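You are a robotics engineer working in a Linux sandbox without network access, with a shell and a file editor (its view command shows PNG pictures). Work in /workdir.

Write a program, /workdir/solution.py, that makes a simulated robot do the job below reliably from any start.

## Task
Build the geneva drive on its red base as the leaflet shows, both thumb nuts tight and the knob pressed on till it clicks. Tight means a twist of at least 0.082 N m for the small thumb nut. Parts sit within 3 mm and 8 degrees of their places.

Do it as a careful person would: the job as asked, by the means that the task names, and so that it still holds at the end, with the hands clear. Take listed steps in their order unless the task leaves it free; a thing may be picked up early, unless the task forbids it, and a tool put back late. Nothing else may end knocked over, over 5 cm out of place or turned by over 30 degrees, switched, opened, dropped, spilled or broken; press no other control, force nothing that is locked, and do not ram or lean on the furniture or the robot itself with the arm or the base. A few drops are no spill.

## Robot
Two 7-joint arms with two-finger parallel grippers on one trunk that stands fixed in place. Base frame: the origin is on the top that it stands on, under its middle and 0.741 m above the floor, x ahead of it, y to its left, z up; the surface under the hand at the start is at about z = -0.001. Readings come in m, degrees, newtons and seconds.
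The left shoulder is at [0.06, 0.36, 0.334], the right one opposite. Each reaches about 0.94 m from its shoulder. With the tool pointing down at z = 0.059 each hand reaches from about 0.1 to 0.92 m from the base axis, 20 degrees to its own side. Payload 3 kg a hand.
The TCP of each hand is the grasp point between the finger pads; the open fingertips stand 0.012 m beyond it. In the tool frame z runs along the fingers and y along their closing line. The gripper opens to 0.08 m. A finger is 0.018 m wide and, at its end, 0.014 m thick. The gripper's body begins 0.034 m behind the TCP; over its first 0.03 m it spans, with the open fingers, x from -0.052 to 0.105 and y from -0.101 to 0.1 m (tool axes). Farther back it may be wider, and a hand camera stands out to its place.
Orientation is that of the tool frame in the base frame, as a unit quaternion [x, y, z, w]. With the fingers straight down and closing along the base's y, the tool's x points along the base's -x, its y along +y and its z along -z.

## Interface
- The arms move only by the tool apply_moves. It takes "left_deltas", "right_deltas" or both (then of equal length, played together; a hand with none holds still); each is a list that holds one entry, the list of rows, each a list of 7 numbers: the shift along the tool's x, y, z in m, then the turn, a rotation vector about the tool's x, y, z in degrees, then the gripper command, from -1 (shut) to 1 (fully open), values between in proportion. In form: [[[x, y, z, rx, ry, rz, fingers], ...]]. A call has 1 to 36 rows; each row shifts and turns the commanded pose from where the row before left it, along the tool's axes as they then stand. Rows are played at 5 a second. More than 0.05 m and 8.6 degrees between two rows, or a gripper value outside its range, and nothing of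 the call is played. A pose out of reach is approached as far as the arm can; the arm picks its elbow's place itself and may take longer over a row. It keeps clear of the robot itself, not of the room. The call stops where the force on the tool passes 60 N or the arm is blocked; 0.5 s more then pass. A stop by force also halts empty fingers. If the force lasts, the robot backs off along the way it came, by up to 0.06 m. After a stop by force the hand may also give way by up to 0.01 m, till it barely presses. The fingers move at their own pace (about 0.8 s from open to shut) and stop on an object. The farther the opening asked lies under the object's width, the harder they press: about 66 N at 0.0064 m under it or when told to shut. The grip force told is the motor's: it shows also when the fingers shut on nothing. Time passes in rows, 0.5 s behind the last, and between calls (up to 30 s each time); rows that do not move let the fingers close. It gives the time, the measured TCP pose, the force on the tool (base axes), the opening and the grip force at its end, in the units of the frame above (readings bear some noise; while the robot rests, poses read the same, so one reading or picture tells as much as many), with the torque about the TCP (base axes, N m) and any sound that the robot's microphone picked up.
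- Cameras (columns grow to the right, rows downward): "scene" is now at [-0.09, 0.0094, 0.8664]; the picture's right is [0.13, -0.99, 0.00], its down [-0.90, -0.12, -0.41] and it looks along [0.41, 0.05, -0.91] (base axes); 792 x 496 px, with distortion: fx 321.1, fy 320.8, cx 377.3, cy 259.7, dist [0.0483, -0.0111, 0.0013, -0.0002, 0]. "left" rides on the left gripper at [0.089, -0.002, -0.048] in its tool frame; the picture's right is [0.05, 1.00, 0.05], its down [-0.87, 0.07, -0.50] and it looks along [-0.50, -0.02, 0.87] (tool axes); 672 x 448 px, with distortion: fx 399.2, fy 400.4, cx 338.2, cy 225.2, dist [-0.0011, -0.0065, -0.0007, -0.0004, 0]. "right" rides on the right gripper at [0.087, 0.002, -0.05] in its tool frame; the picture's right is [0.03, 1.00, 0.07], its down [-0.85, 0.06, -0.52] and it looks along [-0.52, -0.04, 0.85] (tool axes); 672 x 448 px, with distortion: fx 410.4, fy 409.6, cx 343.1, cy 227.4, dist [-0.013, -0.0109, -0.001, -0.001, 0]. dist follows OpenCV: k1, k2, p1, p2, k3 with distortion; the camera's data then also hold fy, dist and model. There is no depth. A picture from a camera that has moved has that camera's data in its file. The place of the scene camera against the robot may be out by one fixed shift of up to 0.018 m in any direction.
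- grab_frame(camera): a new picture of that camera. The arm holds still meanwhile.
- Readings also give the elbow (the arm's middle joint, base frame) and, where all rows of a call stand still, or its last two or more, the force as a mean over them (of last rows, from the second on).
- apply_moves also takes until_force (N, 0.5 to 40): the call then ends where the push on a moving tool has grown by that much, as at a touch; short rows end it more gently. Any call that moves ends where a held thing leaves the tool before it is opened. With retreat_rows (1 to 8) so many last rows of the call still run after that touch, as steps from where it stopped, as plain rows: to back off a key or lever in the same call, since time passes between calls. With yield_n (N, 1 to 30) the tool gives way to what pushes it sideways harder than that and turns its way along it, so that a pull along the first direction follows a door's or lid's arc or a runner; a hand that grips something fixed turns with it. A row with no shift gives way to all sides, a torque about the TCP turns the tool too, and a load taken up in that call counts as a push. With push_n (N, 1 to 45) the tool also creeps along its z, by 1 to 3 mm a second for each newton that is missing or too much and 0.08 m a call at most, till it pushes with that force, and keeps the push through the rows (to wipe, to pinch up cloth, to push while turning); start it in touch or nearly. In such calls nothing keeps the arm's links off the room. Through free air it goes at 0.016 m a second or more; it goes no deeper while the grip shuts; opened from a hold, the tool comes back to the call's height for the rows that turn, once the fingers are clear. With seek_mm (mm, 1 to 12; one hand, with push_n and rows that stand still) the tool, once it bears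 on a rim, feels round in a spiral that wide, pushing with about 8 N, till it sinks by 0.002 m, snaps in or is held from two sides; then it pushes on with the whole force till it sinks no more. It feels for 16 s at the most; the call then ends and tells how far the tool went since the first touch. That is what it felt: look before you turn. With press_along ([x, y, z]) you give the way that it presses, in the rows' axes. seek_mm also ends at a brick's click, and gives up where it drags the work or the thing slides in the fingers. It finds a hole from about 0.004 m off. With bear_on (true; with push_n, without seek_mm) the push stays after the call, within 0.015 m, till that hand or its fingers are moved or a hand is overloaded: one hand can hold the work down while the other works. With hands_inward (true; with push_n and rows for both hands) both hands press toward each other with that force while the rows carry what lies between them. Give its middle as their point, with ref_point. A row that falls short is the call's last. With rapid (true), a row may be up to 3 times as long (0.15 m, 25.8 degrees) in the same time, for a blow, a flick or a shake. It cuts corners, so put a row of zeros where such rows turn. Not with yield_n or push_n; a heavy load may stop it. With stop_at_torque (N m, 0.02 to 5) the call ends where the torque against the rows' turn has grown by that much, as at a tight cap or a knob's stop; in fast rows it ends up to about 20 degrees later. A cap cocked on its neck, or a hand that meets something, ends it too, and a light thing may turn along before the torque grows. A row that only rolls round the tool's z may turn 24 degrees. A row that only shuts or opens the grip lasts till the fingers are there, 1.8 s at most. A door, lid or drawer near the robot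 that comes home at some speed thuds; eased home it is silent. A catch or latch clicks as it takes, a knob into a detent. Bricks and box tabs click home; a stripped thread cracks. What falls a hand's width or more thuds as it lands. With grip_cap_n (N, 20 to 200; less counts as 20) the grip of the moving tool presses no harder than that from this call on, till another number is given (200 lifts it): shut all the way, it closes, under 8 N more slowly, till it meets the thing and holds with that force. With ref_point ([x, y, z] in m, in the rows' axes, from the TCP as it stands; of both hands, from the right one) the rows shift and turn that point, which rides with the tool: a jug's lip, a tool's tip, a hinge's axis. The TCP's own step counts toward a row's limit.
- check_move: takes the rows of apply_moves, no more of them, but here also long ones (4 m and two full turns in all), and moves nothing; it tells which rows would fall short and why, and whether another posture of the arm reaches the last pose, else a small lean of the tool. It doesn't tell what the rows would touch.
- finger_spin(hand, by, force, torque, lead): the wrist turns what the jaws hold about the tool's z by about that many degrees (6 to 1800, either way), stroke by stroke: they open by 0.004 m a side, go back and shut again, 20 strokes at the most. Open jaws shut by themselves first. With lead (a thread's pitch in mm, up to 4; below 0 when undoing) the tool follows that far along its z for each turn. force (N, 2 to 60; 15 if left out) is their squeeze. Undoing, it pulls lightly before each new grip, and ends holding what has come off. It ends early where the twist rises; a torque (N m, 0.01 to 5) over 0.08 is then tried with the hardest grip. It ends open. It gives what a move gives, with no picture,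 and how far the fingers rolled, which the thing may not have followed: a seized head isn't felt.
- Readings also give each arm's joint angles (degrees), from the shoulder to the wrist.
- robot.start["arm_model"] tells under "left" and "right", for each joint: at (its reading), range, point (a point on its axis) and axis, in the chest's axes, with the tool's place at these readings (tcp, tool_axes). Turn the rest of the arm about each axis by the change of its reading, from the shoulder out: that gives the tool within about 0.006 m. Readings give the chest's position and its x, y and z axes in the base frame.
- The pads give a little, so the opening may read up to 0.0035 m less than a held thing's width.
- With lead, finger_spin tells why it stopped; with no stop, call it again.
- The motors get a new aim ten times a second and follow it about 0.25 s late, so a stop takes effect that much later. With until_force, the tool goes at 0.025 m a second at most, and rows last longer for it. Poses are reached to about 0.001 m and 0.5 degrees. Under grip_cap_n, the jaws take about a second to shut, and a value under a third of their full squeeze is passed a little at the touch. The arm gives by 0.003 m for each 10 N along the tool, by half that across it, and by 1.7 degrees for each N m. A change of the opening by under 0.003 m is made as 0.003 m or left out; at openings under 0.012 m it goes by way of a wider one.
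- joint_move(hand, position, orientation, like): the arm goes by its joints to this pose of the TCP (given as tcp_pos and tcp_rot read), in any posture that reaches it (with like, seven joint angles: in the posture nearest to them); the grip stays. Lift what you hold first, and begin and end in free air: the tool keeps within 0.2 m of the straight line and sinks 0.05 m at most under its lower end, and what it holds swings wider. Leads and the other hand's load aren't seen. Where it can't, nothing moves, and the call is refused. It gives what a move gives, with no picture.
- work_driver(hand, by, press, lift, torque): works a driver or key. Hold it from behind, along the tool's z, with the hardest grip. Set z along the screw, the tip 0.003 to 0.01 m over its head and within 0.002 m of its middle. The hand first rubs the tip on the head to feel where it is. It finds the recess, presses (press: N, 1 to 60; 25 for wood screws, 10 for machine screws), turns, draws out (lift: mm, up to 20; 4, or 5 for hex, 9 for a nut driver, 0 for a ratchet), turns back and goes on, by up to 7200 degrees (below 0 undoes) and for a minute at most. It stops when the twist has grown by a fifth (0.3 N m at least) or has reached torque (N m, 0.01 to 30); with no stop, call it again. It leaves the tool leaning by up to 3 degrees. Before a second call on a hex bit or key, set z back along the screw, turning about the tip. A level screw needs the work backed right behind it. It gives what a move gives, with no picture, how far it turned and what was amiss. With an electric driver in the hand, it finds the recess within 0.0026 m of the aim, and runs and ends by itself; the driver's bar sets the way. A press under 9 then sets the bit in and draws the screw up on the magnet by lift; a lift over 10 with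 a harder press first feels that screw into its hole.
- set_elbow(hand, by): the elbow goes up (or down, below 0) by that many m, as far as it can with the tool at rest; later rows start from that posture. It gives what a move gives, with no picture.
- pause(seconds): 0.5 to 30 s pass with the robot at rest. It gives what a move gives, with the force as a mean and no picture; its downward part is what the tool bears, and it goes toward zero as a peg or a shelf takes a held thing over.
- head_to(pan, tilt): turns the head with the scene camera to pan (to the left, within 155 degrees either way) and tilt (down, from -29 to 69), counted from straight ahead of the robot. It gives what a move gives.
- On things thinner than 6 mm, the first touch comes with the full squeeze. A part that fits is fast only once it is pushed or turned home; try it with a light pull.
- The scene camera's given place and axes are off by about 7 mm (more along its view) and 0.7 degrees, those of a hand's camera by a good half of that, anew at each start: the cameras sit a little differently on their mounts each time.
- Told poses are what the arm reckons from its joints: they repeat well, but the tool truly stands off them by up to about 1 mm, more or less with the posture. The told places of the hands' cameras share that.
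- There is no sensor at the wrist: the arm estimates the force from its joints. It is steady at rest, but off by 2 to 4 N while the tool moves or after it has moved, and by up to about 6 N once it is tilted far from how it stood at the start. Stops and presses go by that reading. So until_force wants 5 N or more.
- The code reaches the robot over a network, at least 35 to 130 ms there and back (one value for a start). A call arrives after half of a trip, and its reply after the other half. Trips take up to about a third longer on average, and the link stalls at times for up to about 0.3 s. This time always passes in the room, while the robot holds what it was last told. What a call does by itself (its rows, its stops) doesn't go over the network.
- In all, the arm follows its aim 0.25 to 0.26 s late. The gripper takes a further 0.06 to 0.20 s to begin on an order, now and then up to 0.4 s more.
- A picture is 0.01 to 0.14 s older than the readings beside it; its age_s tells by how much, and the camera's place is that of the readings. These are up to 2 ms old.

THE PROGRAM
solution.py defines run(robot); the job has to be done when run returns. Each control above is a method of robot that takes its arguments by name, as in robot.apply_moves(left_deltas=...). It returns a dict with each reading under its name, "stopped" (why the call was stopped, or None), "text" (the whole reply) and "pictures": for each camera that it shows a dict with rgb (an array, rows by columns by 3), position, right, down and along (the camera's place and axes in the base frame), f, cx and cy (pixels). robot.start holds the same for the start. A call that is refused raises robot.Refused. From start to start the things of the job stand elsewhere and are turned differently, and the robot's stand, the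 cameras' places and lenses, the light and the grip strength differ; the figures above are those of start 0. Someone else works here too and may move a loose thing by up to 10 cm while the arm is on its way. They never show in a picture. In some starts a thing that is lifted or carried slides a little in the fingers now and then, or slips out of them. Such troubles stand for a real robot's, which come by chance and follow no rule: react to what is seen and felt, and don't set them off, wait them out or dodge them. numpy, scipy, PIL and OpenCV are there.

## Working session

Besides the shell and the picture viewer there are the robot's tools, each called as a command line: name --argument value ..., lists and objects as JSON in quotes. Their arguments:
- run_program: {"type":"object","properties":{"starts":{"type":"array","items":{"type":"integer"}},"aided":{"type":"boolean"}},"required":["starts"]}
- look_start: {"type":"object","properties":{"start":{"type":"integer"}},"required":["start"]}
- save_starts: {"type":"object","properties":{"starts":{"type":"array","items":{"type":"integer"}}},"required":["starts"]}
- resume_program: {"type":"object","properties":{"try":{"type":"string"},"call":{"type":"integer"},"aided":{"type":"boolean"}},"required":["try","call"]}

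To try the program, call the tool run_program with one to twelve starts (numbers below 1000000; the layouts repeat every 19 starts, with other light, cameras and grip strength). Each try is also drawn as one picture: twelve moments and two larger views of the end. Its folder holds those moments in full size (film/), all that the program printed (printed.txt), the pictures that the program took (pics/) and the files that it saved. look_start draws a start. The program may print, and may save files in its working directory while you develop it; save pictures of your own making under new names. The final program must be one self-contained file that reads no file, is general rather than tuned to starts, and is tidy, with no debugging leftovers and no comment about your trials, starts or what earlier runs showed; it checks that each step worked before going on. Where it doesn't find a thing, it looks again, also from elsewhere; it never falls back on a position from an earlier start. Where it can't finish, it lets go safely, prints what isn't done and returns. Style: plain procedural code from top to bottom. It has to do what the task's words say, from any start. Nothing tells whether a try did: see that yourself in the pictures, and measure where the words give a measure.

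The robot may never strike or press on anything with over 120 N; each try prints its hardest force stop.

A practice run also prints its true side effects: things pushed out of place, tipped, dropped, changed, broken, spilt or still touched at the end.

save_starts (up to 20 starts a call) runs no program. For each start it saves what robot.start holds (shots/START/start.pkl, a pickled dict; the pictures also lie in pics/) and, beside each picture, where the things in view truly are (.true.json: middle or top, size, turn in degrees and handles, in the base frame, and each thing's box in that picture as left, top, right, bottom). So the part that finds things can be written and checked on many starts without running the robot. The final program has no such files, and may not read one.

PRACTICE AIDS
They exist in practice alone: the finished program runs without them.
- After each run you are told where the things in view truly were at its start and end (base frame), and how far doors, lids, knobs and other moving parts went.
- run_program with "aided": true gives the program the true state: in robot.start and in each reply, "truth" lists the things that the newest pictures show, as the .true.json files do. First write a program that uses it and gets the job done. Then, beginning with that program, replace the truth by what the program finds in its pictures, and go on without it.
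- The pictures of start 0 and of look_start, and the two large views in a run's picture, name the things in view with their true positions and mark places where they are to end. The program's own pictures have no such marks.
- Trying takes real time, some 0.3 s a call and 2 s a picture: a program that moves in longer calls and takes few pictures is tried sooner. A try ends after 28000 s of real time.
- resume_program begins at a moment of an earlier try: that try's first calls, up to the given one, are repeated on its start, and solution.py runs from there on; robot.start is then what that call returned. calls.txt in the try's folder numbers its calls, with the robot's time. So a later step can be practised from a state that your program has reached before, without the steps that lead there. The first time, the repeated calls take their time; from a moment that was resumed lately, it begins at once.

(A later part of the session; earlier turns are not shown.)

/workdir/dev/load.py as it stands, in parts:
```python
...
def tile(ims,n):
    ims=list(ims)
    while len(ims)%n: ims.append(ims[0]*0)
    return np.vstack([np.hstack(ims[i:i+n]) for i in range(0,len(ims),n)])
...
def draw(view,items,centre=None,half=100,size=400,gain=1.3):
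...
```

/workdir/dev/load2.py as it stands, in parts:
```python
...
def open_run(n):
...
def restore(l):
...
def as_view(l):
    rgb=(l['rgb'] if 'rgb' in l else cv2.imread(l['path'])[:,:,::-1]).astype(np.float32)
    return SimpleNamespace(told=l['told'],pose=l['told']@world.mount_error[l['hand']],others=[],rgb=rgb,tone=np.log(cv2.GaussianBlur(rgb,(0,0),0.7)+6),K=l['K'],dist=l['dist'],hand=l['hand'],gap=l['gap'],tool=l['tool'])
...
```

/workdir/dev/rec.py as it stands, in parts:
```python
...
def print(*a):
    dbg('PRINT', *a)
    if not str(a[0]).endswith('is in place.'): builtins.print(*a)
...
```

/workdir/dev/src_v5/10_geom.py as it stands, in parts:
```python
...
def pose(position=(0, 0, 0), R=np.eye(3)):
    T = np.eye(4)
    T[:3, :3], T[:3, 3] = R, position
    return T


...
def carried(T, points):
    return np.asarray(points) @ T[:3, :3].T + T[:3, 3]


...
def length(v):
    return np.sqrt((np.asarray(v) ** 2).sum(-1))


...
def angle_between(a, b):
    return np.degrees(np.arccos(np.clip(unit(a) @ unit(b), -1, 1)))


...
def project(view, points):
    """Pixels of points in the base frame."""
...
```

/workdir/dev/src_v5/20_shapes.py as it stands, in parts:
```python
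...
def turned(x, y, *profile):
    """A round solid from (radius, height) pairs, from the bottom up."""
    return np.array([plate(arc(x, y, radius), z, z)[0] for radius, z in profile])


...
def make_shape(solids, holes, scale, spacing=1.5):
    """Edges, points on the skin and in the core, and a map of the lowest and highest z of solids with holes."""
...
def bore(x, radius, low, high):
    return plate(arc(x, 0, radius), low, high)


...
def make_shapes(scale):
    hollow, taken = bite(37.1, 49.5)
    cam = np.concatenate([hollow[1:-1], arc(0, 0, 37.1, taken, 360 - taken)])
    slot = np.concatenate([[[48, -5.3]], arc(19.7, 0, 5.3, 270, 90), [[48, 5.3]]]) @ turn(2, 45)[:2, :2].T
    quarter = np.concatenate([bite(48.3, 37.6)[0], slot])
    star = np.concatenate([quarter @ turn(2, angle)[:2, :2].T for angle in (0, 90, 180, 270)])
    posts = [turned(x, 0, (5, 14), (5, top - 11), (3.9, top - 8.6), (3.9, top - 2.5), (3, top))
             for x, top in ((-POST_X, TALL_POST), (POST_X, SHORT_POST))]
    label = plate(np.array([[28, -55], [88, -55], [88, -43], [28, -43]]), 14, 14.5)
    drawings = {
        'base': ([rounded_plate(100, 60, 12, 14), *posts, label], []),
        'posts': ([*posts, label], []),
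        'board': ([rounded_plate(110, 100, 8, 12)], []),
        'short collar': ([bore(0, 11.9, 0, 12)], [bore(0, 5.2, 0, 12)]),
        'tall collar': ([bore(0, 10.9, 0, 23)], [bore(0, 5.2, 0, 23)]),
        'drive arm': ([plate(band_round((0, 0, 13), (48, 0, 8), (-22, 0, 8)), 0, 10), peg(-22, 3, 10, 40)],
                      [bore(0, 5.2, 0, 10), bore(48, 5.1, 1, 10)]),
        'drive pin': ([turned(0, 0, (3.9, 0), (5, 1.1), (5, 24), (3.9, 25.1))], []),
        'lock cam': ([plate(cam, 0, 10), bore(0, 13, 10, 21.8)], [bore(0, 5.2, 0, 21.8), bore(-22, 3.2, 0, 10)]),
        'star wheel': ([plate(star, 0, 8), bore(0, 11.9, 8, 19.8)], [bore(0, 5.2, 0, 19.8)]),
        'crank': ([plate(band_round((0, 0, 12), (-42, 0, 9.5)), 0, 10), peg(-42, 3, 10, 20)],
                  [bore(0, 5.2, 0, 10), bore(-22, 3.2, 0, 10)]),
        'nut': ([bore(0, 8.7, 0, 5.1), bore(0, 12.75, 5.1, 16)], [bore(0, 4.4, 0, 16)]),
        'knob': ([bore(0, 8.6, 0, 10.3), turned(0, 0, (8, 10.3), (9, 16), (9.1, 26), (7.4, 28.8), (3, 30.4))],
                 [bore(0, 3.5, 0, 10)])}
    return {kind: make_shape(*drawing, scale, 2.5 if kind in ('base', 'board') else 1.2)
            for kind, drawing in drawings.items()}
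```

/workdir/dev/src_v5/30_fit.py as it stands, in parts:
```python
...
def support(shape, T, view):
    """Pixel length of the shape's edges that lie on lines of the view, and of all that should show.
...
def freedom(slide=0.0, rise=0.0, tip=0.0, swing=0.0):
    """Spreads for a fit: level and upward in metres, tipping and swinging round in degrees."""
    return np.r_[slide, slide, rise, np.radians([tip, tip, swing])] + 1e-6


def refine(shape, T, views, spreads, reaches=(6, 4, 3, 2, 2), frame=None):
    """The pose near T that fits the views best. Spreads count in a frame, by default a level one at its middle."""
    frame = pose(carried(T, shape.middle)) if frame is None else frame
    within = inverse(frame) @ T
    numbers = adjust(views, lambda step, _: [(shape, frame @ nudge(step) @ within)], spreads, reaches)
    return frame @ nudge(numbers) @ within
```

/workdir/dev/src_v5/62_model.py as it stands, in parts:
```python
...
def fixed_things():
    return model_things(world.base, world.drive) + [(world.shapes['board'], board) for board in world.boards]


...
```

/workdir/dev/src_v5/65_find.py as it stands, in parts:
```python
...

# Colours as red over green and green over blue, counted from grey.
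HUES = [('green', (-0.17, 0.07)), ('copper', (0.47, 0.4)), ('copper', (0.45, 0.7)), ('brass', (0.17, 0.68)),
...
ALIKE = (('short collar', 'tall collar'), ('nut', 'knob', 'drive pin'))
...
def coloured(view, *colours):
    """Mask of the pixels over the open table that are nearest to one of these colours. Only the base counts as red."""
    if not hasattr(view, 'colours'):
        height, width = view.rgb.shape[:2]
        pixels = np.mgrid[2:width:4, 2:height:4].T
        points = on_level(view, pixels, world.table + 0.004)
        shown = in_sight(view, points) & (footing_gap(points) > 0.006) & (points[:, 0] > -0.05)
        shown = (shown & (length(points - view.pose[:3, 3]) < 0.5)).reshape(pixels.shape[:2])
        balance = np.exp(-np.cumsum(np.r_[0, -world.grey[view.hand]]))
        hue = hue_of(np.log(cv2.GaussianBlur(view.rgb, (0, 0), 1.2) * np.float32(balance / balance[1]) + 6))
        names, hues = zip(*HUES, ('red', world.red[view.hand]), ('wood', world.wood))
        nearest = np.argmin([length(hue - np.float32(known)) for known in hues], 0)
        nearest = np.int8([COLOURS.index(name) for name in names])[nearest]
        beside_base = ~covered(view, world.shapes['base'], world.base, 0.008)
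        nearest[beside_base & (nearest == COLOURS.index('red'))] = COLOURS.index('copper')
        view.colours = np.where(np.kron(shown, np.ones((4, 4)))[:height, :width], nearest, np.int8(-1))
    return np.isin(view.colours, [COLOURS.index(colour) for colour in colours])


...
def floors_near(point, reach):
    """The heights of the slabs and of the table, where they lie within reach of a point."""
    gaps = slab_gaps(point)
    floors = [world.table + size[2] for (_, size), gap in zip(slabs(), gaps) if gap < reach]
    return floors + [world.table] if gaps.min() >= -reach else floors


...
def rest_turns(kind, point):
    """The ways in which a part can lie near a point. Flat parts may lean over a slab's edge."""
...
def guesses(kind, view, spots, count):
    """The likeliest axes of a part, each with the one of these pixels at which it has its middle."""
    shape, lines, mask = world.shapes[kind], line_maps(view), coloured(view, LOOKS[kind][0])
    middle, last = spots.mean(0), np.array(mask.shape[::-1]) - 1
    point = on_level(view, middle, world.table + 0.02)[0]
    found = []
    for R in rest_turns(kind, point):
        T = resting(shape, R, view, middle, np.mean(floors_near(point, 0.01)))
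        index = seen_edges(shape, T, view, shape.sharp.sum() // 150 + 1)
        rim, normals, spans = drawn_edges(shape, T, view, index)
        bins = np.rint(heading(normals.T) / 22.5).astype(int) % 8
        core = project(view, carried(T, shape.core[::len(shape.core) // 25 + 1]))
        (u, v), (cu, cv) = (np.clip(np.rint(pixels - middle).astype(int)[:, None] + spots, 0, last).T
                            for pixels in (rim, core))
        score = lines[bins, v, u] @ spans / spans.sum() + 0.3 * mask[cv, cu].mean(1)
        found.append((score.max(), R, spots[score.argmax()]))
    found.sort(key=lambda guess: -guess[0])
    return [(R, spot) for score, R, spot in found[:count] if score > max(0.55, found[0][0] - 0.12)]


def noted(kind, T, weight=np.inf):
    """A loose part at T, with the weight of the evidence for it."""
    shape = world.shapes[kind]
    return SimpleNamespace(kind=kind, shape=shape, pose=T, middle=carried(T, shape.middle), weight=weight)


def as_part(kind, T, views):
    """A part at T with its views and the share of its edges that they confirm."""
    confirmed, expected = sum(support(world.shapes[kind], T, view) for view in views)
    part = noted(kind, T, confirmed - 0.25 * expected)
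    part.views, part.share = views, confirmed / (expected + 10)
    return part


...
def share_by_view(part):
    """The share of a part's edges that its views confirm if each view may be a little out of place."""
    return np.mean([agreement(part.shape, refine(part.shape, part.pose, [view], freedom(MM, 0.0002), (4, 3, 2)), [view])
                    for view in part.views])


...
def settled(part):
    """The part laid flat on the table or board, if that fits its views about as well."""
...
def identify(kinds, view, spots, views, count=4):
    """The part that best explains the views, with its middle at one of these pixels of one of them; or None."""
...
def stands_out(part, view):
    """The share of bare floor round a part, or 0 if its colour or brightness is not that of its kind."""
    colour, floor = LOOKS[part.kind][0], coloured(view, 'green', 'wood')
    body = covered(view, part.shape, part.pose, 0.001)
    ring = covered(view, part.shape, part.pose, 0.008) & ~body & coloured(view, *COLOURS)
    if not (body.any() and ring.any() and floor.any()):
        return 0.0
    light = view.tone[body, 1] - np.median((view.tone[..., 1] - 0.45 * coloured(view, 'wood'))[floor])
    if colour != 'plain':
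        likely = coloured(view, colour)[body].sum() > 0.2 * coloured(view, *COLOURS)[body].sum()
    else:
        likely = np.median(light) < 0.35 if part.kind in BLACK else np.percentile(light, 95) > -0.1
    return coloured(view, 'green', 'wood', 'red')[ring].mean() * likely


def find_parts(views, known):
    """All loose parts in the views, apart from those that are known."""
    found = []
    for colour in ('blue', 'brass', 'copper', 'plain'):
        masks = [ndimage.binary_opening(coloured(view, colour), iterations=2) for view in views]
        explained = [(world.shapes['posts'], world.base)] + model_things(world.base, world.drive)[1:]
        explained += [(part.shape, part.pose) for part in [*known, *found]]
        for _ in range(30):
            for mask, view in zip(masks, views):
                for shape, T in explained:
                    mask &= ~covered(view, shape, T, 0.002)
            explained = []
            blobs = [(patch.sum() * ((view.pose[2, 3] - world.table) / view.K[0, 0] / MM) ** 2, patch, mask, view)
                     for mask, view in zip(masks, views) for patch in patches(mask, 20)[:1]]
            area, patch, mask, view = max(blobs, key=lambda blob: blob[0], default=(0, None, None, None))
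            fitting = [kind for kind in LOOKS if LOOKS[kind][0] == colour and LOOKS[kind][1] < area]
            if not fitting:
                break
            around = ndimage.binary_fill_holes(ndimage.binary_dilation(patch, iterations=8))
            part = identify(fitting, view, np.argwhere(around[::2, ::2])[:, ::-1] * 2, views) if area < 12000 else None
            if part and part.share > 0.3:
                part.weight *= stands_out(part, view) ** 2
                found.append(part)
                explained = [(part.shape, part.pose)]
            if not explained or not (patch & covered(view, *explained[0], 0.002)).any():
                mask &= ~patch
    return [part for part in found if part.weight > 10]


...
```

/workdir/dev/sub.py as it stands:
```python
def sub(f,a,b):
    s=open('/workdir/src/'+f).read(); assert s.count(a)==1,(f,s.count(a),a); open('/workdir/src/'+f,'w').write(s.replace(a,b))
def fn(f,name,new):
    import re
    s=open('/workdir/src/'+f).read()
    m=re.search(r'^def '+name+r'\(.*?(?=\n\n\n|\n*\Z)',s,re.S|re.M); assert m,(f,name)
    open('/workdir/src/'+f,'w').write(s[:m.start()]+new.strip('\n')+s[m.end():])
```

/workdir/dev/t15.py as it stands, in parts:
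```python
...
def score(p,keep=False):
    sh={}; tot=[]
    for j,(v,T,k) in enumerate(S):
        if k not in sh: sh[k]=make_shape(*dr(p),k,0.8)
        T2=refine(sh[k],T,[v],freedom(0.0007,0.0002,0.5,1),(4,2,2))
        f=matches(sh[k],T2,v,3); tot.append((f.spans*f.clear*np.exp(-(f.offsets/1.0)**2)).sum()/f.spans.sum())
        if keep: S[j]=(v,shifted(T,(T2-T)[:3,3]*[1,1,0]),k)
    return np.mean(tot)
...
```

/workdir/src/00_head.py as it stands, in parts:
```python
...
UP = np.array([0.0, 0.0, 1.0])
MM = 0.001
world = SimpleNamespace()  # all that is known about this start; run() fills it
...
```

View /workdir/dev/a.png

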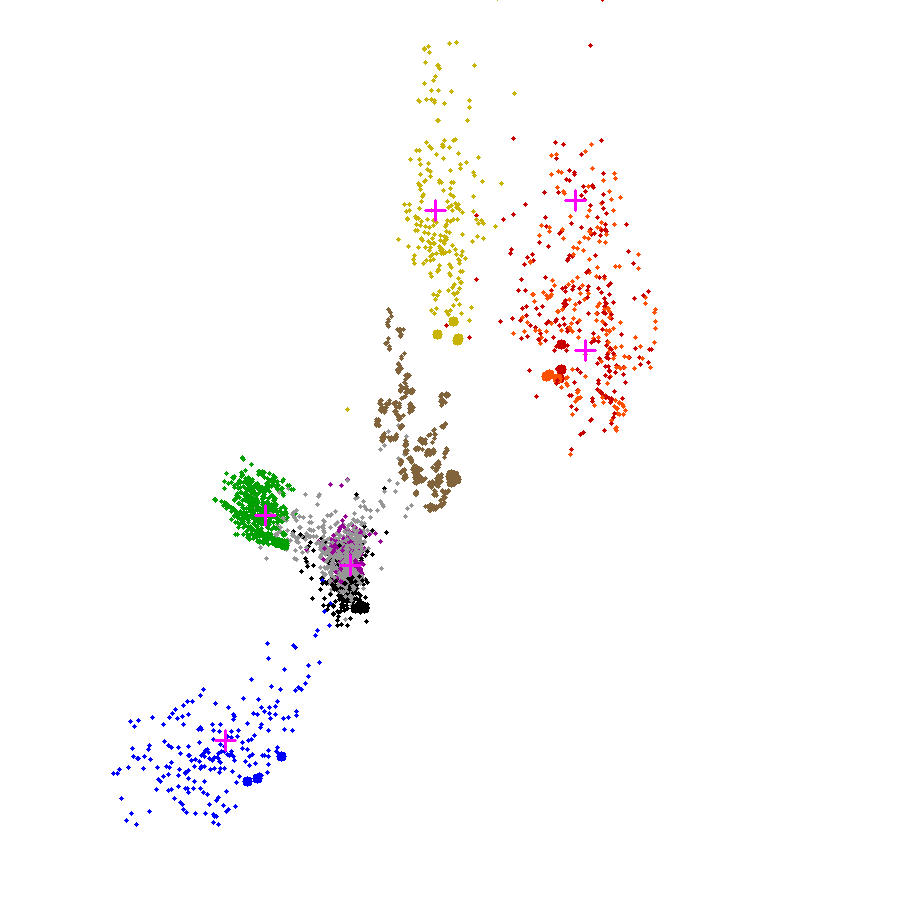

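```bash
cd /workdir && grep -n "screw to" runs/035_start219/debug.txt; awk '/screw to/{n++} n>=1' runs/035_start219/debug.txt | grep -v "take share\|taken gap" | cut -c1-150 | sed -n '12,52p'; echo; awk '/close knob/{n++} n>=1' runs/035_start217/debug.txt | cut -c1-150 | head -50
```

```text
101:[289 t456 v64]     screw to [276.43  -7.03  79.39]
127:[338 t693 v69]     screw to [212.14   8.98  68.35]
[309 t591 v64]     finger_spin {} [276.1  -7.1  79. ] F [-2.2, 0.7, 0.0] None  150.0
[311 t604 v64]     finger_spin {} [275.   -6.9  78.5] F [-1.1, 0.1, 0.1] None  150.0
[313 t618 v64]     finger_spin {} [274.8  -6.9  77.8] F [-0.6, -0.7, -0.1] None  150.0
[315 t632 v64]     finger_spin {} [275.4  -7.1  79.6] F [-1.0, 0.6, 0.6] None  150.0
[317 t646 v64]     finger_spin {} [276.3  -6.8  79. ] F [-1.7, -0.3, 1.3] None  150.0
[319 t667 v64]     finger_spin {} [276.5  -6.7  78. ] F [-3.1, -0.3, -0.4] the twist at the wrist rose to the torque asked for  42.0
[321 t668 v65]     model 0.68 2908 [ 0.63 -3.74  0.37] [-0.07 -0.06 -6.37] drive 0.5
[321 t668 v65]     on_post nut (0.6, 0.6)
[321 t668 v65] PRINT The nut is in place.
[326 t674 v67] close nut ('nut', array([ 387.26, -155.48,   14.39]), 'lean', 0, 'weight', 244)
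[326 t674 v67] take nut left tilt 0 w 24.8 cost 0.8 [ 59.  31.  -1. 114.   1.  35.  17.]
[337 t690 v69]     held [0.5, 0.55] [-0.18 -0.22 -0.42] [-0.01 -0.36  0.02] gap 23.6
[337 t690 v69]     model 0.75 3207 [-0.44 -0.53  0.03] [-0.04  0.03  0.02] drive 3.4
[338 t693 v69]     screw to [212.14   8.98  68.35]
[339 t695 v69]     apply_moves {'until_force': 6} [211.9   9.4  75.6] F [-3.0, 1.0, 0.2] stopped in row 7 (left hand): the force on the tool changed b
[340 t702 v69]     finger_spin {} [212.3   9.9  74.6] F [-0.9, 1.4, 1.2] None  150.0
[342 t716 v69]     finger_spin {} [212.4   9.6  74.3] F [-1.7, 0.7, 0.3] None  150.0
[344 t730 v69]     finger_spin {} [214.2   7.8  73.7] F [-1.6, 0.3, 0.2] None  150.0
[346 t743 v69]     finger_spin {} [210.7   9.6  73.1] F [-0.9, -0.3, 0.8] None  150.0
[348 t758 v69]     finger_spin {} [210.6  10.1  72.7] F [-0.8, 0.5, -0.3] None  150.0
[350 t771 v69]     finger_spin {} [214.2   8.   72.9] F [-1.2, 0.4, -1.0] None  150.0
[352 t785 v69]     finger_spin {} [213.6   8.6  69.8] F [-1.6, 0.3, -0.2] None  150.0
[354 t799 v69]     finger_spin {} [212.7   9.1  69.9] F [-1.5, 0.6, -0.1] None  150.0
[356 t814 v69]     finger_spin {} [211.8   9.6  69.2] F [-1.8, -0.8, 0.2] None  150.0
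[358 t827 v69]     finger_spin {} [212.5   9.8  69.6] F [-2.0, 0.4, 0.0] None  150.0
[360 t841 v69]     finger_spin {} [211.   10.9  66.9] F [0.6, -0.7, 0.3] None  150.0
[362 t855 v69]     finger_spin {} [210.4  10.5  69.1] F [-1.6, -1.8, -1.1] None  150.0
[364 t869 v69]     finger_spin {} [210.4  10.1  69. ] F [-1.0, -0.1, 1.1] None  150.0
[366 t883 v69]     finger_spin {} [211.3  10.5  67.5] F [-1.6, -0.3, 1.1] None  150.0
[368 t904 v69]     finger_spin {} [212.    8.5  67.8] F [-2.9, -0.5, -1.0] the twist at the wrist rose to the torque asked for  70.0
[370 t905 v70] PRINT the model is not where it was
[378 t917 v73]     model 0.66 2742 [ 0.6 -0.1 -0.3] [-0.02 -0.05 -0.07] drive 0.5
[378 t917 v73]     on_post nut (0.48, 0.5)
[378 t917 v73] PRINT The nut is in place.
[388 t931 v75] close knob ('knob', array([ 251.51, -275.75,   15.61]), 'lean', 88, 'weight', 81)
[388 t931 v75] take knob left tilt -120 w 29.4 cost 6.8 [ 33.  51.  46.  99. -48.  49. -61.]
[395 t944 v76] set_down [0.37 0.36 0.02] 90
[402 t953 v77]     held [0.51, 0.52] [-0.18  0.07 -0.23] [-0.   0.  -0.2] gap 28.6
[404 t958 v77]     apply_moves {'until_force': 7} [386.2 356.5  23.7] F [-1.7, 0.4, 2.1] stopped in row 9 (left hand): the force on the tool changed b
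[410 t965 v79] close knob ('knob', array([386.17, 356.55,  15.64]), 'lean', 88, 'weight', 101)
[410 t965 v79] take knob left tilt -58 w 17.6 cost 6.4 [  2.  12.  -1. 145.  -1.  53.  -1.]

[386 t901 v72] close knob ('knob', array([ 355.41, -213.34,    5.18]), 'lean', 88, 'weight', 117)
[386 t901 v72] RESCUE True
[386 t901 v72] take knob left tilt 103 w 16.9 cost 4.2 [63. 44.  1. 89. -4. 62. -9.]
[390 t910 v73]     take share 0.46 [ 0.12 -0.3   0.  ]
[393 t915 v73]    taken gap 15.6
[393 t915 v73] set_down [0.36 0.27 0.02] 88
[399 t923 v74]     held [0.54, 0.68] [0.61 0.16 0.09] [ 0.16 -0.13 -0.6 ] gap 15.6
[401 t929 v74]     apply_moves {'until_force': 7} [341.4 270.5  24.1] F [-2.3, 3.3, 2.4] stopped in row 9 (left hand): the force on the tool changed b
[415 t950 v76] close knob None
[429 t970 v80] survey [0.35 0.27 0.02] [('drive pin', [497.0, 117.0, 1.0], 22), ('tall collar', [325.0, 11.0, 19.0], 24), ('knob', [346.0, 269.0, 17.0
[443 t992 v82] close knob ('knob', array([339.45, 270.17,  20.84]), 'lean', 3, 'weight', 11)
[443 t992 v82] take knob right tilt 0 w 16.9 cost 0.7 [ 65.  44.   2.  90.  -4.  48. -31.]
[447 t997 v83]     take share 0.16 [-0.27 -0.88 -0.02]
[447 t997 v83] PRINT the knob is no longer where it was
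[452 t1002 v85] close knob ('knob', array([338.91, 270.24,  29.14]), 'lean', 0, 'weight', 25)
[452 t1002 v85] take knob right tilt 0 w 16.9 cost 0.6 [66. 43. -0. 93.  0. 44. 45.]
[456 t1006 v86]     take share 0.16 [-0.49  0.21 -0.01]
[456 t1006 v86] PRINT the knob is no longer where it was
[460 t1009 v88] close knob ('knob', array([339.73, 271.71,  24.01]), 'lean', 3, 'weight', 28)
[460 t1009 v88] take knob right tilt 0 w 16.9 cost 0.7 [66. 42.  1. 95. -4. 41. 53.]
[464 t1013 v89]     take share 0.17 [0.72 0.66 0.04]
[464 t1013 v89] PRINT the knob is no longer where it was
[469 t1018 v91] close knob ('knob', array([339.47, 271.34,  25.92]), 'lean', 3, 'weight', 53)
[469 t1018 v91] take knob right tilt 0 w 16.9 cost 0.6 [67. 42. -0. 95. -4. 41. 59.]
[473 t1022 v92]     take share 0.18 [-0.43  0.47 -0.01]
[473 t1022 v92] PRINT the knob is no longer where it was
[478 t1026 v94] close knob ('nut', array([343.93, 269.88,  15.24]), 'lean', 93, 'weight', 44)
[487 t1036 v98] survey [ 0.37 -0.32 -0.  ] []
[496 t1046 v102] survey [ 0.3   0.22 -0.  ] [('drive pin', [497.0, 117.0, 1.0], 22), ('tall collar', [325.0, 11.0, 19.0], 24), ('knob', [345.0, 269.0,
[500 t1053 v104] close knob ('knob', array([339.59, 270.96,  25.64]), 'lean', 3, 'weight', 43)
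[500 t1053 v104] take knob right tilt 0 w 16.9 cost 0.8 [66. 42.  0. 96. -1. 39. 23.]
[504 t1057 v105]     take share 0.18 [0.18 0.7  0.02]
[504 t1057 v105] PRINT the knob is no longer where it was
[509 t1062 v107] close knob ('knob', array([339.22, 270.29,  27.36]), 'lean', 0, 'weight', 28)
[509 t1062 v107] take knob right tilt 0 w 16.9 cost 0.6 [67. 43. -1. 93.  1. 44. 37.]
[513 t1066 v108]     take share 0.16 [0.32 0.69 0.02]
[513 t1066 v108] PRINT the knob is no longer where it was
[518 t1070 v110] close knob ('knob', array([345.65, 268.8 ,  16.34]), 'lean', 88, 'weight', 139)
[518 t1070 v110] take knob right tilt 72 w 16.9 cost 9.6 [ 66.  43.   5.  93. -27.  47. 107.]
[522 t1080 v111]     take share 0.46 [ 0.23 -0.77  0.09]
[525 t1084 v111]    taken gap 15.299999999999999
[525 t1084 v111] set_down [ 0.39 -0.38  0.01] 15
[531 t1092 v112]     held [0.44, 0.52] [-0.1   0.03 -0.09] [-0.39 -0.07  0.28] gap 15.3
[533 t1097 v112]     apply_moves {'until_force': 7} [ 392.2 -380.4   40.8] F [1.9, -0.5, -6.4] stopped in row 9 (right hand): the force on the tool ch
[539 t1103 v114] close knob ('knob', array([ 391.62, -380.02,   21.98]), 'lean', 0, 'weight', 147)
[539 t1103 v114] take knob right tilt 0 w 16.9 cost 0.7 [ -8.   1.   4. 168.  -0.  12.  -5.]
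[543 t1108 v115]     take share 0.57 [0.26 0.07 0.11]
[546 t1112 v115]    taken gap 15.6
[550 t1118 v116]     held [0.59, 0.6] [-0.37  0.1  -0.29] [ 0.07  0.02 -0.01] gap 15.6
[550 t1118 v116]     model 0.65 2224 [0.37 0.04 0.08] [ 0.01 -0.08  0.2 ] drive -2.3
```

```bash
cd /workdir && cat dev/load.py | head -40; python3 - <<'E'
exec(open('/workdir/dev/load2.py').read())
d,L=open_run('035_start217')
ims=[]
for i in (75,76,81,82,90,91,109,110):
    v=restore(L[i]); c=project(v,np.array([.3456,.2688,.0163])).astype(int); im=cv2.imread(L[i]['path'])
    ims.append(cv2.resize(np.clip(im[c[1]-80:c[1]+80,c[0]-80:c[0]+80]*2.0,0,255).astype(np.uint8),(360,360)))
cv2.imwrite('dev/a.png',tile(ims,4))
E
```

```text
import glob,pickle,json,sys,time
for _f in sorted(glob.glob('/workdir/src/[0-8]*.py')):
    exec(compile(open(_f).read(),_f,'exec'))
np.set_printoptions(precision=3,suppress=True,linewidth=200)
def tile(ims,n):
    ims=list(ims)
    while len(ims)%n: ims.append(ims[0]*0)
    return np.vstack([np.hstack(ims[i:i+n]) for i in range(0,len(ims),n)])
def log_view(l):
    v=make_view(l['pic']); v.hand=l['hand']; v.tag=l['tag']; v.truth=l.get('truth')
    if l['hand']!='scene':
        if 'tool' in l: v.tool=l['tool']; v.gap=l['gap']; v.pose=l['pose']
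        else:
            r=l['r'];h=l['hand']; v.tool=pose(r[h+'_tcp_pos'],Rotation.from_quat(r[h+'_tcp_rot']).as_matrix()); v.gap=r[h+'_finger_gap']
    return v
def draw(view,items,centre=None,half=100,size=400,gain=1.3):
    c=np.array(view.rgb.shape[1::-1])/2 if centre is None else project(view,np.asarray(centre))
    k=size/(2*half); M=np.array([[k,0,size/2-k*c[0]],[0,k,size/2-k*c[1]]])
    im=cv2.warpAffine(np.clip(view.rgb[:,:,::-1]*gain,0,255).astype(np.uint8),M,(size,size),flags=cv2.INTER_CUBIC)
    for shape,T in items:
        f=matches(shape,T,view,2)
        px=project(view,carried(T,f.points))@M[:,:2].T+M[:,2]
        for p,g in zip(px,f.clear*np.exp(-(f.offsets/1.3)**2)):
            cv2.circle(im,tuple(np.int32(p*16)),14,(0,255,0) if g>0.4 else (0,0,255),-1,cv2.LINE_AA,4)
    return im
def load_run(d):
    vars(world).update(pickle.load(open(d+('/world2.pkl' if glob.glob(d+'/world2.pkl') else '/world.pkl'),'rb')))
    world.shapes=make_shapes(world.scale); world.built=[]; world.loose=[]
    return pickle.load(open(d+'/log.pkl','rb'))
DATA=[d for d in sorted(glob.glob('/workdir/runs/01[23]_start*')) if not d.endswith('56')]
KIND={'blue crank':'crank','small thumb nut':'nut','crank knob':'knob','model base':'base'}
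```

View /workdir/dev/a.png

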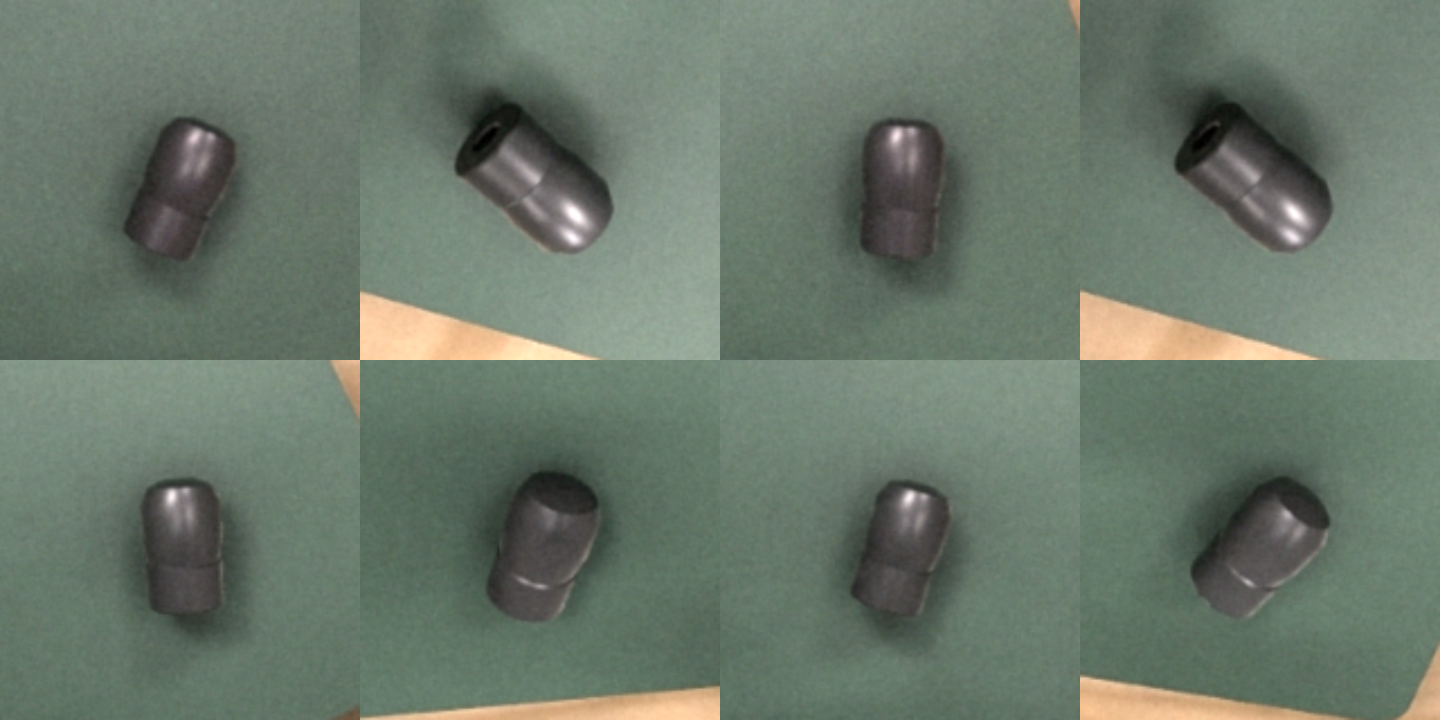

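```bash
cd /workdir && cat > dev/t54.py <<'E'
exec(open('/workdir/dev/load2.py').read())
d,L=open_run('035_start217')
true=[T for k,T,w in L[111]['world']['loose'] if k=='knob'][0]
ims=[]
for i in (75,81,84,90,109):
    top=restore(L[i]); side=as_view(L[i+1]); top.others=side.others=fixed_things()
    part=[p for p in world.loose if p.kind=='knob'][-1]; sh=part.shape
    spots = (project(top, part.middle) + np.mgrid[-20:21:2, -20:21:2].T.reshape(-1, 2)).astype(int)
    print(i,top.hand,side.hand,'prior',part.middle,'px off',project(top,carried(true,sh.middle))-project(top,part.middle), 'floors',floors_near(part.middle,.015))
    print('  guesses',[round(angle_between(R[:,2],true[:3,2])) for R,s in guesses('knob',top,spots,6)])
    p=as_part('knob',refine(sh,true,[top,side],freedom(0.004,0.004,10,10),(7,4,2)),[top,side]); print('  from true',p.middle,p.weight,p.share,share_by_view(p))
    s=identify(('nut','knob','drive pin'),top,spots,[top,side],6); print('  ident',s.kind,s.middle,s.weight,s.share,share_by_view(s))
    ims+=[draw(v,[(sh,true)],carried(true,sh.middle),70,300,2) for v in (top,side)]
cv2.imwrite('dev/a.png',tile(ims,4))
E
python3 dev/t54.py
```

```text
75 left right prior [0.345 0.27  0.016] px off [-1.767  0.604] floors [np.float64(0.007837802920545624)]
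  guesses [88]
  from true [0.346 0.269 0.018] 206.29383706151987 0.5820023171322641 0.5802843041450083
  ident knob [0.34  0.27  0.022] 13.44145097473195 0.2734133968031391 0.30858639352858286
81 left right prior [0.346 0.269 0.017] px off [-0.65   0.018] floors [np.float64(0.007837802920545624)]
  guesses [88]
  from true [0.346 0.269 0.017] 186.4200935405288 0.546704859437228 0.5528698360667099
  ident knob [0.339 0.27  0.021] 10.937525634371141 0.2680465951645276 0.30766009478724454
84 right right prior [0.339 0.27  0.021] px off [-2.55  11.576] floors [np.float64(0.007837802920545624)]
  guesses [88]
  from true [0.346 0.269 0.017] 156.8481485448358 0.5474872292232917 0.5395151411766239
  ident knob [0.339 0.27  0.029] 21.604859183280922 0.2874708113922241 0.30099721168923077
90 right right prior [0.34  0.272 0.024] px off [-1.131 11.328] floors [np.float64(0.007837802920545624)]
  guesses [88]
  from true [0.346 0.269 0.016] 159.04853183286576 0.55152064066072 0.548412460324432
  ident knob [0.339 0.271 0.026] 52.64399719866731 0.3582987490564863 0.37719073407697423
109 right right prior [0.339 0.27  0.027] px off [-2.682 10.115] floors [np.float64(0.007837802920545624)]
  guesses [88, 8]
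  from true [0.346 0.269 0.017] 136.15816069049424 0.5105124296750168 0.5178287778135697
  ident knob [0.346 0.269 0.017] 137.35470754853347 0.515310267687267 0.5253607126107909
```

```bash
cd /workdir && cat > dev/t55.py <<'E'
exec(open('/workdir/dev/load2.py').read())
D=[]
for f in sorted(glob.glob('runs/03[1245]*/log.pkl'))[::2]:
    d,L=open_run(f.split('/')[1])
    for i,l in enumerate(L[:-2]):
        if 'close_look' in l['tag'] and 'close_look' in L[i+1]['tag'] and L[i+2]['tag'].endswith('take') and l['world']['built']==9:
            k,T,w=L[i+2]['world']['loose'][-1]
            if w>80:
                top=restore(l); side=as_view(L[i+1]); D.append((world.scale,T,[top,side])); break
print(len(D))
def mk(prof,s,neck=(8.6,10.3)): return make_shape([bore(0, neck[0], 0, neck[1]), turned(0, 0, *prof)],[bore(0, 3.5, 0, 10)],s,1.2)
def ev(prof,neck=(8.6,10.3),show=False):
    r=[];ims=[]
    for s,T,V in D:
        sh=mk(prof,s,neck); T2=refine(sh,T,V,freedom(.003,.003,5,5),(6,4,3,2))
        for v in V:
            T3=refine(sh,T2,[v],freedom(MM,.0002),(3,2)); r.append(support(sh,T3,v))
            if show: ims.append(draw(v,[(sh,T3)],carried(T3,sh.middle),60,300,1.8))
    r=np.array(r)
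    if show: cv2.imwrite('dev/a.png',tile(ims[:15],5))
    print(prof,neck,r.mean(0),(r[:,0]/r[:,1]).mean().round(3))
ev([(8, 10.3), (9, 16), (9.1, 26), (7.4, 28.8), (3, 30.4)],show=True)
ev([(8, 10.3), (9, 16), (9.1, 24), (8.2, 27.5), (6, 30)])
ev([(8, 10.3), (9.1, 17), (9.1, 25), (6, 30)])
ev([(8, 10.3), (9.1, 17), (9.1, 26), (6.3, 30)])
ev([(8, 10.3), (9.1, 15), (9.1, 26), (5.5, 30.2)])
E
python3 dev/t55.py
```

```text
21
[(8, 10.3), (9, 16), (9.1, 26), (7.4, 28.8), (3, 30.4)] (8.6, 10.3) [170.996 314.506] 0.545
[(8, 10.3), (9, 16), (9.1, 24), (8.2, 27.5), (6, 30)] (8.6, 10.3) [167.964 321.817] 0.524
[(8, 10.3), (9.1, 17), (9.1, 25), (6, 30)] (8.6, 10.3) [167.379 322.398] 0.522
[(8, 10.3), (9.1, 17), (9.1, 26), (6.3, 30)] (8.6, 10.3) [168.326 324.22 ] 0.522
[(8, 10.3), (9.1, 15), (9.1, 26), (5.5, 30.2)] (8.6, 10.3) [165.223 323.072] 0.514
```

View /workdir/dev/a.png

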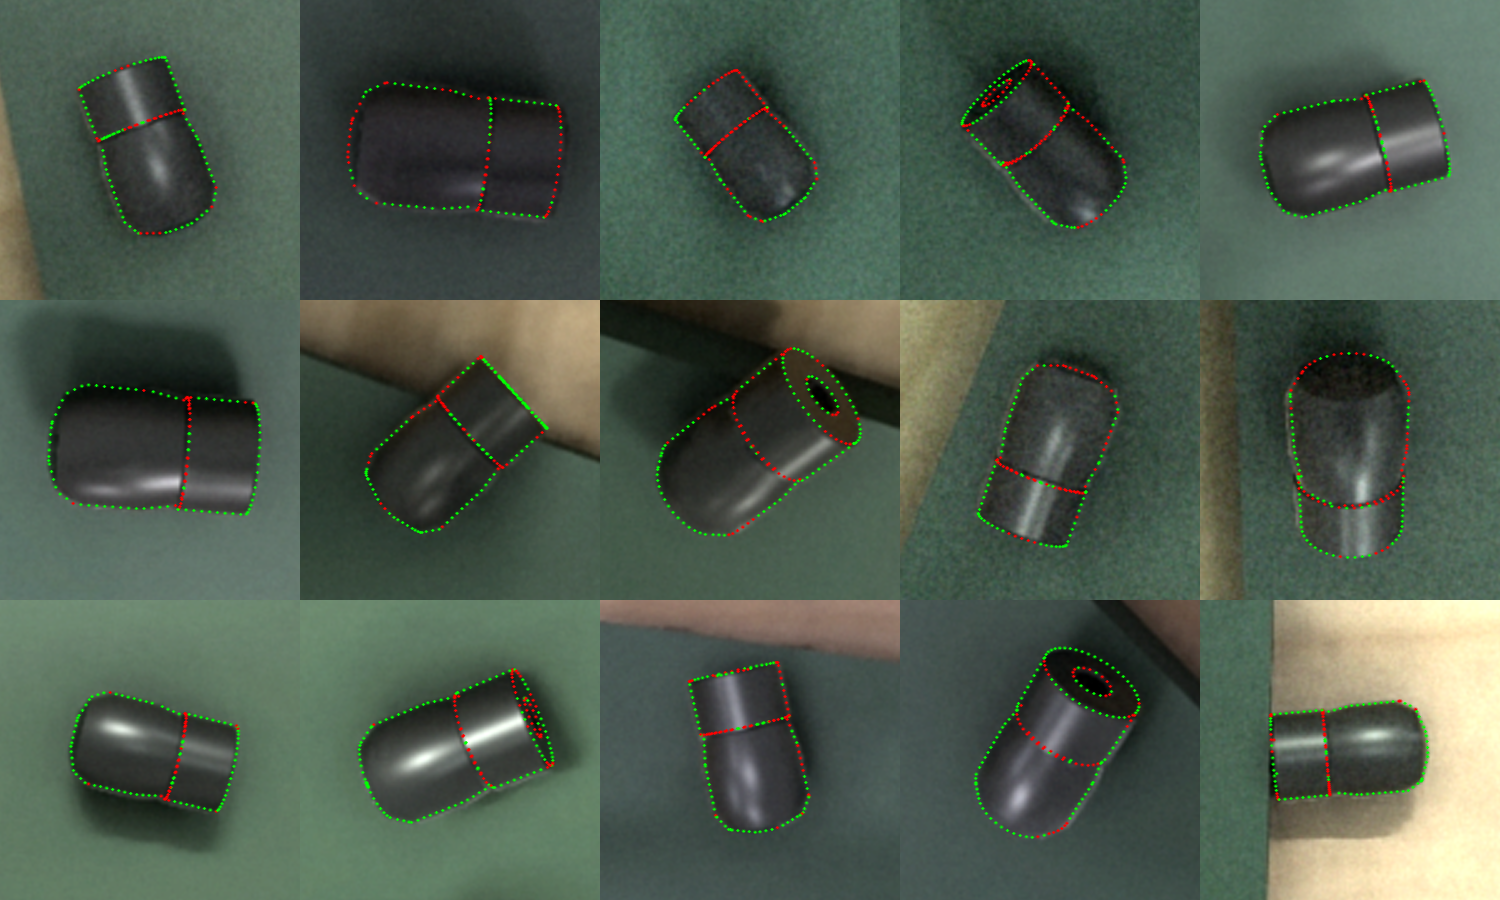

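```bash
cd /workdir && python3 - <<'E'
exec(open('dev/sub.py').read())
sub('20_shapes.py',"turned(0, 0, (8, 10.3), (9, 16)","turned(0, 0, (7.3, 6.3), (9, 16)")
s=open('src/65_find.py').read()
a=s.index('# Colours as red'); b=s.index("ALIKE =")
s=s[:a]+'''# Colours as red over green and green over blue, counted from grey. Brass is counted from the table's wood.
HUES = [('green', (-0.17, 0.07)), ('warm', (0.47, 0.4)), ('warm', (0.45, 0.7)),
        ('cool', (-0.25, -0.38)), ('cool', (0.0, -0.03))]
BRASS = np.array([0.03, 0.34])
COLOURS = ('green', 'warm', 'cool', 'red', 'wood')
# Each kind's colour, the least area that it shows (mm2), the tilts at which it can rest and its symmetry.
LOOKS = {'star wheel': ('cool', 1200, (0,), 90), 'lock cam': ('warm', 1200, (0,), 360),
         'drive arm': ('cool', 500, (0,), 360), 'crank': ('cool', 400, (0,), 360),
         'short collar': ('warm', 100, (0, 90), 0), 'tall collar': ('warm', 100, (0, 90), 0),
         'nut': ('cool', 150, (0, 45, 90, 180), 0), 'knob': ('cool', 120, (0, 88), 0),
         'drive pin': ('cool', 30, (0, 90), 0)}
BLACK, STEEL = ('drive arm', 'knob'), ('star wheel', 'nut', 'drive pin')
'''+s[b:]
open('src/65_find.py','w').write(s)
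sub('65_find.py',"zip(*HUES, ('red', world.red[view.hand]), ('wood', world.wood))","zip(*HUES, ('red', world.red[view.hand]), ('wood', world.wood), ('warm', world.wood + BRASS))")
sub('65_find.py',"COLOURS.index('copper')","COLOURS.index('warm')")
sub('65_find.py','''    found.sort(key=lambda guess: -guess[0])
    return [(R, spot) for score, R, spot in found[:count] if score > max(0.55, found[0][0] - 0.12)]
''','''    chosen = []
    for some in found.values():
        some.sort(key=lambda guess: -guess[0])
        chosen += [(R, spot) for score, R, spot in some[:count] if score > max(0.55, some[0][0] - 0.08)]
    return chosen
''')
sub('65_find.py','''    found = []
    for R in rest_turns(kind, point):''','''    found = {}
    for R in rest_turns(kind, point):''')
sub('65_find.py',"found.append((score.max(), R, spots[score.argmax()]))","found.setdefault(abs(R[2, 2]) > 0.8, []).append((score.max(), R, spots[score.argmax()]))")
sub('65_find.py','"""The likeliest axes of a part, each with the one of these pixels at which it has its middle."""','"""The likeliest axes of a part, standing and lying, each with the one of these pixels that is its middle."""')
sub('65_find.py','''    colour, floor = LOOKS[part.kind][0], coloured(view, 'green', 'wood')
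''','''    floor = coloured(view, 'green', 'wood')
''')
sub('65_find.py','''    if colour != 'plain':
        likely = coloured(view, colour)[body].sum() > 0.2 * coloured(view, *COLOURS)[body].sum()
    else:
        likely = np.median(light) < 0.35 if part.kind in BLACK else np.percentile(light, 95) > -0.1
''','''    if part.kind in BLACK + STEEL:
        likely = np.median(light) < 0.35 if part.kind in BLACK else np.percentile(light, 95) > -0.1
    else:
        likely = coloured(view, LOOKS[part.kind][0])[body].sum() > 0.2 * coloured(view, *COLOURS)[body].sum()
''')
sub('65_find.py',"for colour in ('blue', 'brass', 'copper', 'plain'):","for colour in ('warm', 'cool'):")
E
cat > dev/t56.py <<'E'
# regression of the first surveys against what the runs logged
exec(open('/workdir/dev/load2.py').read())
from multiprocessing import Pool
cv2.setNumThreads(1)
def tops(loose):
    o={}
    for k in LOOKS: o[k]=sorted([(w,carried(T,world.shapes[k].middle)) for kk,T,w in loose if kk==k],key=lambda x:-x[0])
    return o
def one(run):
    d,L=open_run(run)
    idx=[i for i,l in enumerate(L) if l['tag'].startswith('get_bearings/survey')]
    if len(idx)!=8 or idx[-1]+1>=len(L): return run+' skip'
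    restore(L[idx[-1]+1]); old=tops(L[idx[-1]+1]['world']['loose']); world.loose=[]; t=time.process_time()
    for g,b in zip((idx[:4],idx[4:]),sorted(world.boards,key=lambda b:b[1,3])):
        V=[as_view(L[i]) for i in g]
        for v in V: v.others=fixed_things()
        world.loose = [p for p in world.loose if length(p.middle - b[:3,3]) > 0.15]
        world.loose+=[noted(p.kind,p.pose,p.weight) for p in find_parts(V,world.loose)]
    new=tops([(p.kind,p.pose,p.weight) for p in world.loose]); out=[]
    for k in LOOKS:
        n=1+(k=='nut')
        same=len(old[k][:n])==len(new[k][:n])==n and all(min(length(a[1]-b[1]) for b in new[k][:n])<0.008 for a in old[k][:n])
        if not same or (len(new[k])>n and new[k][n][0]>0.5*new[k][n-1][0]): out.append(f"{k}: old {[(round(w),(m*1000).round().astype(int).tolist()) for w,m in old[k][:n+1]]} new {[(round(w),(m*1000).round().astype(int).tolist()) for w,m in new[k][:n+1]]}")
    return f'{run} {time.process_time()-t:.0f}s '+' | '.join(out)
runs=[f.split('/')[1] for p in sys.argv[1:] for f in sorted(glob.glob(f'runs/{p}*/log.pkl'))]
with Pool(2) as p:
    for r in p.imap(one,runs): print(r,end='\n' if ':' in r else '; ',flush=True)
E
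OMP_NUM_THREADS=1 OPENBLAS_NUM_THREADS=1 timeout 570 python3 dev/t56.py 035 034 032 031 028 023
```

```text
035_start210 15s ; 035_start211 15s ; 035_start212 16s ; 035_start213 18s lock cam: old [] new [(819, [252, 413, 14])]
035_start214 16s ; 035_start215 17s ; 035_start216 19s ; 035_start217 18s ; 035_start218 19s ; 035_start219 17s ; 035_start220 15s ; 035_start221 17s ; 034_start200 18s ; 034_start201 17s ; 034_start202 17s ; 034_start203 14s ; 034_start204 17s ; 034_start205 17s ; 034_start206 25s ; 034_start207 14s ; 034_start208 15s ; 034_start209 15s ; 032_start117 17s ; 032_start118 16s ; 032_start120 19s ; 032_start121 16s ; 032_start122 16s ; 032_start123 16s ; 032_start124 16s ; 032_start125 19s ; 032_start127 20s ; 032_start157 17s ; 031_start107 15s ; 031_start108 17s ; 031_start109 16s ; 031_start110 17s ; 031_start111 17s ; 031_start112 13s ; 031_start113 14s ; 031_start114 16s ; 031_start115 17s ; 031_start116 13s ; 028_start102 16s ; 028_start104 16s ; 028_start105 15s ; 028_start106 15s ; 028_start90 18s ; 028_start92 17s ; 028_start96 16s ; 028_start99 21s ; 023_start102 16s ; 023_start104 14s ; 023_start90 18s ; 023_start92 15s ; 023_start93 15s ; 023_start94 16s ; 023_start95 14s ; 023_start96 15s ; 023_start99 22s short collar: old [(25, [311, 163, 0])] new [(302, [181, 298, 10]), (50, [262, -25, -1])]
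```

```bash
cd /workdir && python3 - <<'E'
exec(open('dev/sub.py').read())
fn('65_find.py','close_look','''
def close_look(part):
    """What two close views show at the place of a part, or None."""
    top = view_of(part.middle, 0.17, (30, 15, 45, 0))
    side = top and view_of(part.middle, 0.15, (0, 15, -15, 30, 45), unlike=top)
    if not side:
        return None
    top.others = side.others = fixed_things()
    kinds = next((kinds for kinds in ALIKE if part.kind in kinds), [part.kind])
    around = np.mgrid[-20:21:2, -20:21:2].T.reshape(-1, 2)
    fits = [identify(kinds, view, project(view, part.middle).astype(int) + around, [top, side]) for view in (top, side)]
    seen = max(filter(None, fits), key=lambda fit: fit.weight, default=None)
    seen = seen and settled(seen)
    if seen and share_by_view(seen) > 0.3 and max(stands_out(seen, view) for view in seen.views) > 0.3:
        return noted(seen.kind, seen.pose, seen.weight)
    return None
''')
E
cat > dev/t57.py <<'E'
# regression of the close looks
exec(open('/workdir/dev/load2.py').read())
from multiprocessing import Pool
import re
cv2.setNumThreads(1)
def one(run):
    global view_of
    d,L=open_run(run); out=[]; t=time.process_time(); n=0
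    for line in open(d+'/debug.txt'):
        m=re.search(r' v(\d+)\] close ([a-z ]+) (None|\(.*)',line)
        if not m: continue
        i=int(m[1]); n+=1
        if 'close_look' not in L[i-1]['tag']: continue
        top=restore(L[i-1]); V=[top,as_view(L[i])]
        part=min([p for p in world.loose if p.kind==m[2]],key=lambda p:length(project(top,p.middle)-top.K[:2,2]))
        view_of=lambda *a,**k:V.pop(0)
        s=close_look(part); old=eval(m[3].replace('array','np.array'))
        new=s and (s.kind,(s.middle*1000).round(1),'lean',round(angle_between(s.pose[:3,2],UP)),'weight',round(s.weight))
        if bool(old)!=bool(new) or old and (old[0]!=new[0] or length(old[1]-new[1])>1.5 or abs(old[3]-new[3])>6): out.append(f'\n  v{i} {m[2]}: {old} -> {new}')
    return f'{run} {(time.process_time()-t)/n:.1f}s '+''.join(out)+('\n' if out else '')
runs=[f.split('/')[1] for p in sys.argv[1:] for f in sorted(glob.glob(f'runs/{p}*/log.pkl'))]
with Pool(2) as p:
    for r in p.imap(one,runs): print(r,end='',flush=True)
E
OMP_NUM_THREADS=1 OPENBLAS_NUM_THREADS=1 timeout 575 python3 dev/t57.py 035 034 032 | sed 's/array//g'
```

```text
035_start210 1.2s 035_start211 1.1s 035_start212 1.2s 035_start213 1.0s 035_start214 1.0s 035_start215 1.2s 035_start216 1.2s 035_start217 1.2s 
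  v76 knob: None -> ('knob', ([345.7, 269. ,  16.5]), 'lean', 88, 'weight', 126)
  v82 knob: ('knob', ([339.45, 270.17,  20.84]), 'lean', 3, 'weight', 11) -> ('knob', ([345.8, 269.2,  16.4]), 'lean', 88, 'weight', 142)
  v85 knob: ('knob', ([338.91, 270.24,  29.14]), 'lean', 0, 'weight', 25) -> ('knob', ([345.9, 268.7,  16.4]), 'lean', 88, 'weight', 137)
  v88 knob: ('knob', ([339.73, 271.71,  24.01]), 'lean', 3, 'weight', 28) -> ('knob', ([345.9, 268.8,  16.3]), 'lean', 88, 'weight', 129)
  v91 knob: ('knob', ([339.47, 271.34,  25.92]), 'lean', 3, 'weight', 53) -> ('knob', ([345.8, 268.7,  16.3]), 'lean', 88, 'weight', 149)
  v94 knob: ('nut', ([343.93, 269.88,  15.24]), 'lean', 93, 'weight', 44) -> ('knob', ([345.7, 268.7,  16.3]), 'lean', 88, 'weight', 139)
  v104 knob: ('knob', ([339.59, 270.96,  25.64]), 'lean', 3, 'weight', 43) -> ('knob', ([345.7, 268.7,  16.3]), 'lean', 88, 'weight', 162)
  v107 knob: ('knob', ([339.22, 270.29,  27.36]), 'lean', 0, 'weight', 28) -> ('knob', ([345.7, 268.6,  16.3]), 'lean', 88, 'weight', 153)
035_start218 1.1s 035_start219 1.1s 035_start220 1.1s 
  v74 knob: ('knob', ([253.84, -72.74,  23.08]), 'lean', 0, 'weight', -2) -> ('knob', ([260.6, -74.5,  16.9]), 'lean', 88, 'weight', 169)
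035_start221 1.0s 034_start200 1.0s 034_start201 1.1s 034_start202 1.0s 034_start203 1.0s 034_start204 1.1s 034_start205 1.1s 034_start206 1.1s 034_start207 1.1s 034_start208 1.1s 034_start209 1.1s 032_start117 1.2s 032_start118 1.3s 032_start120 1.1s 032_start121 1.1s 032_start122 1.2s 032_start123 1.0s 032_start124 1.1s 032_start125 1.1s 032_start127 1.0s 032_start157 1.0s 
```

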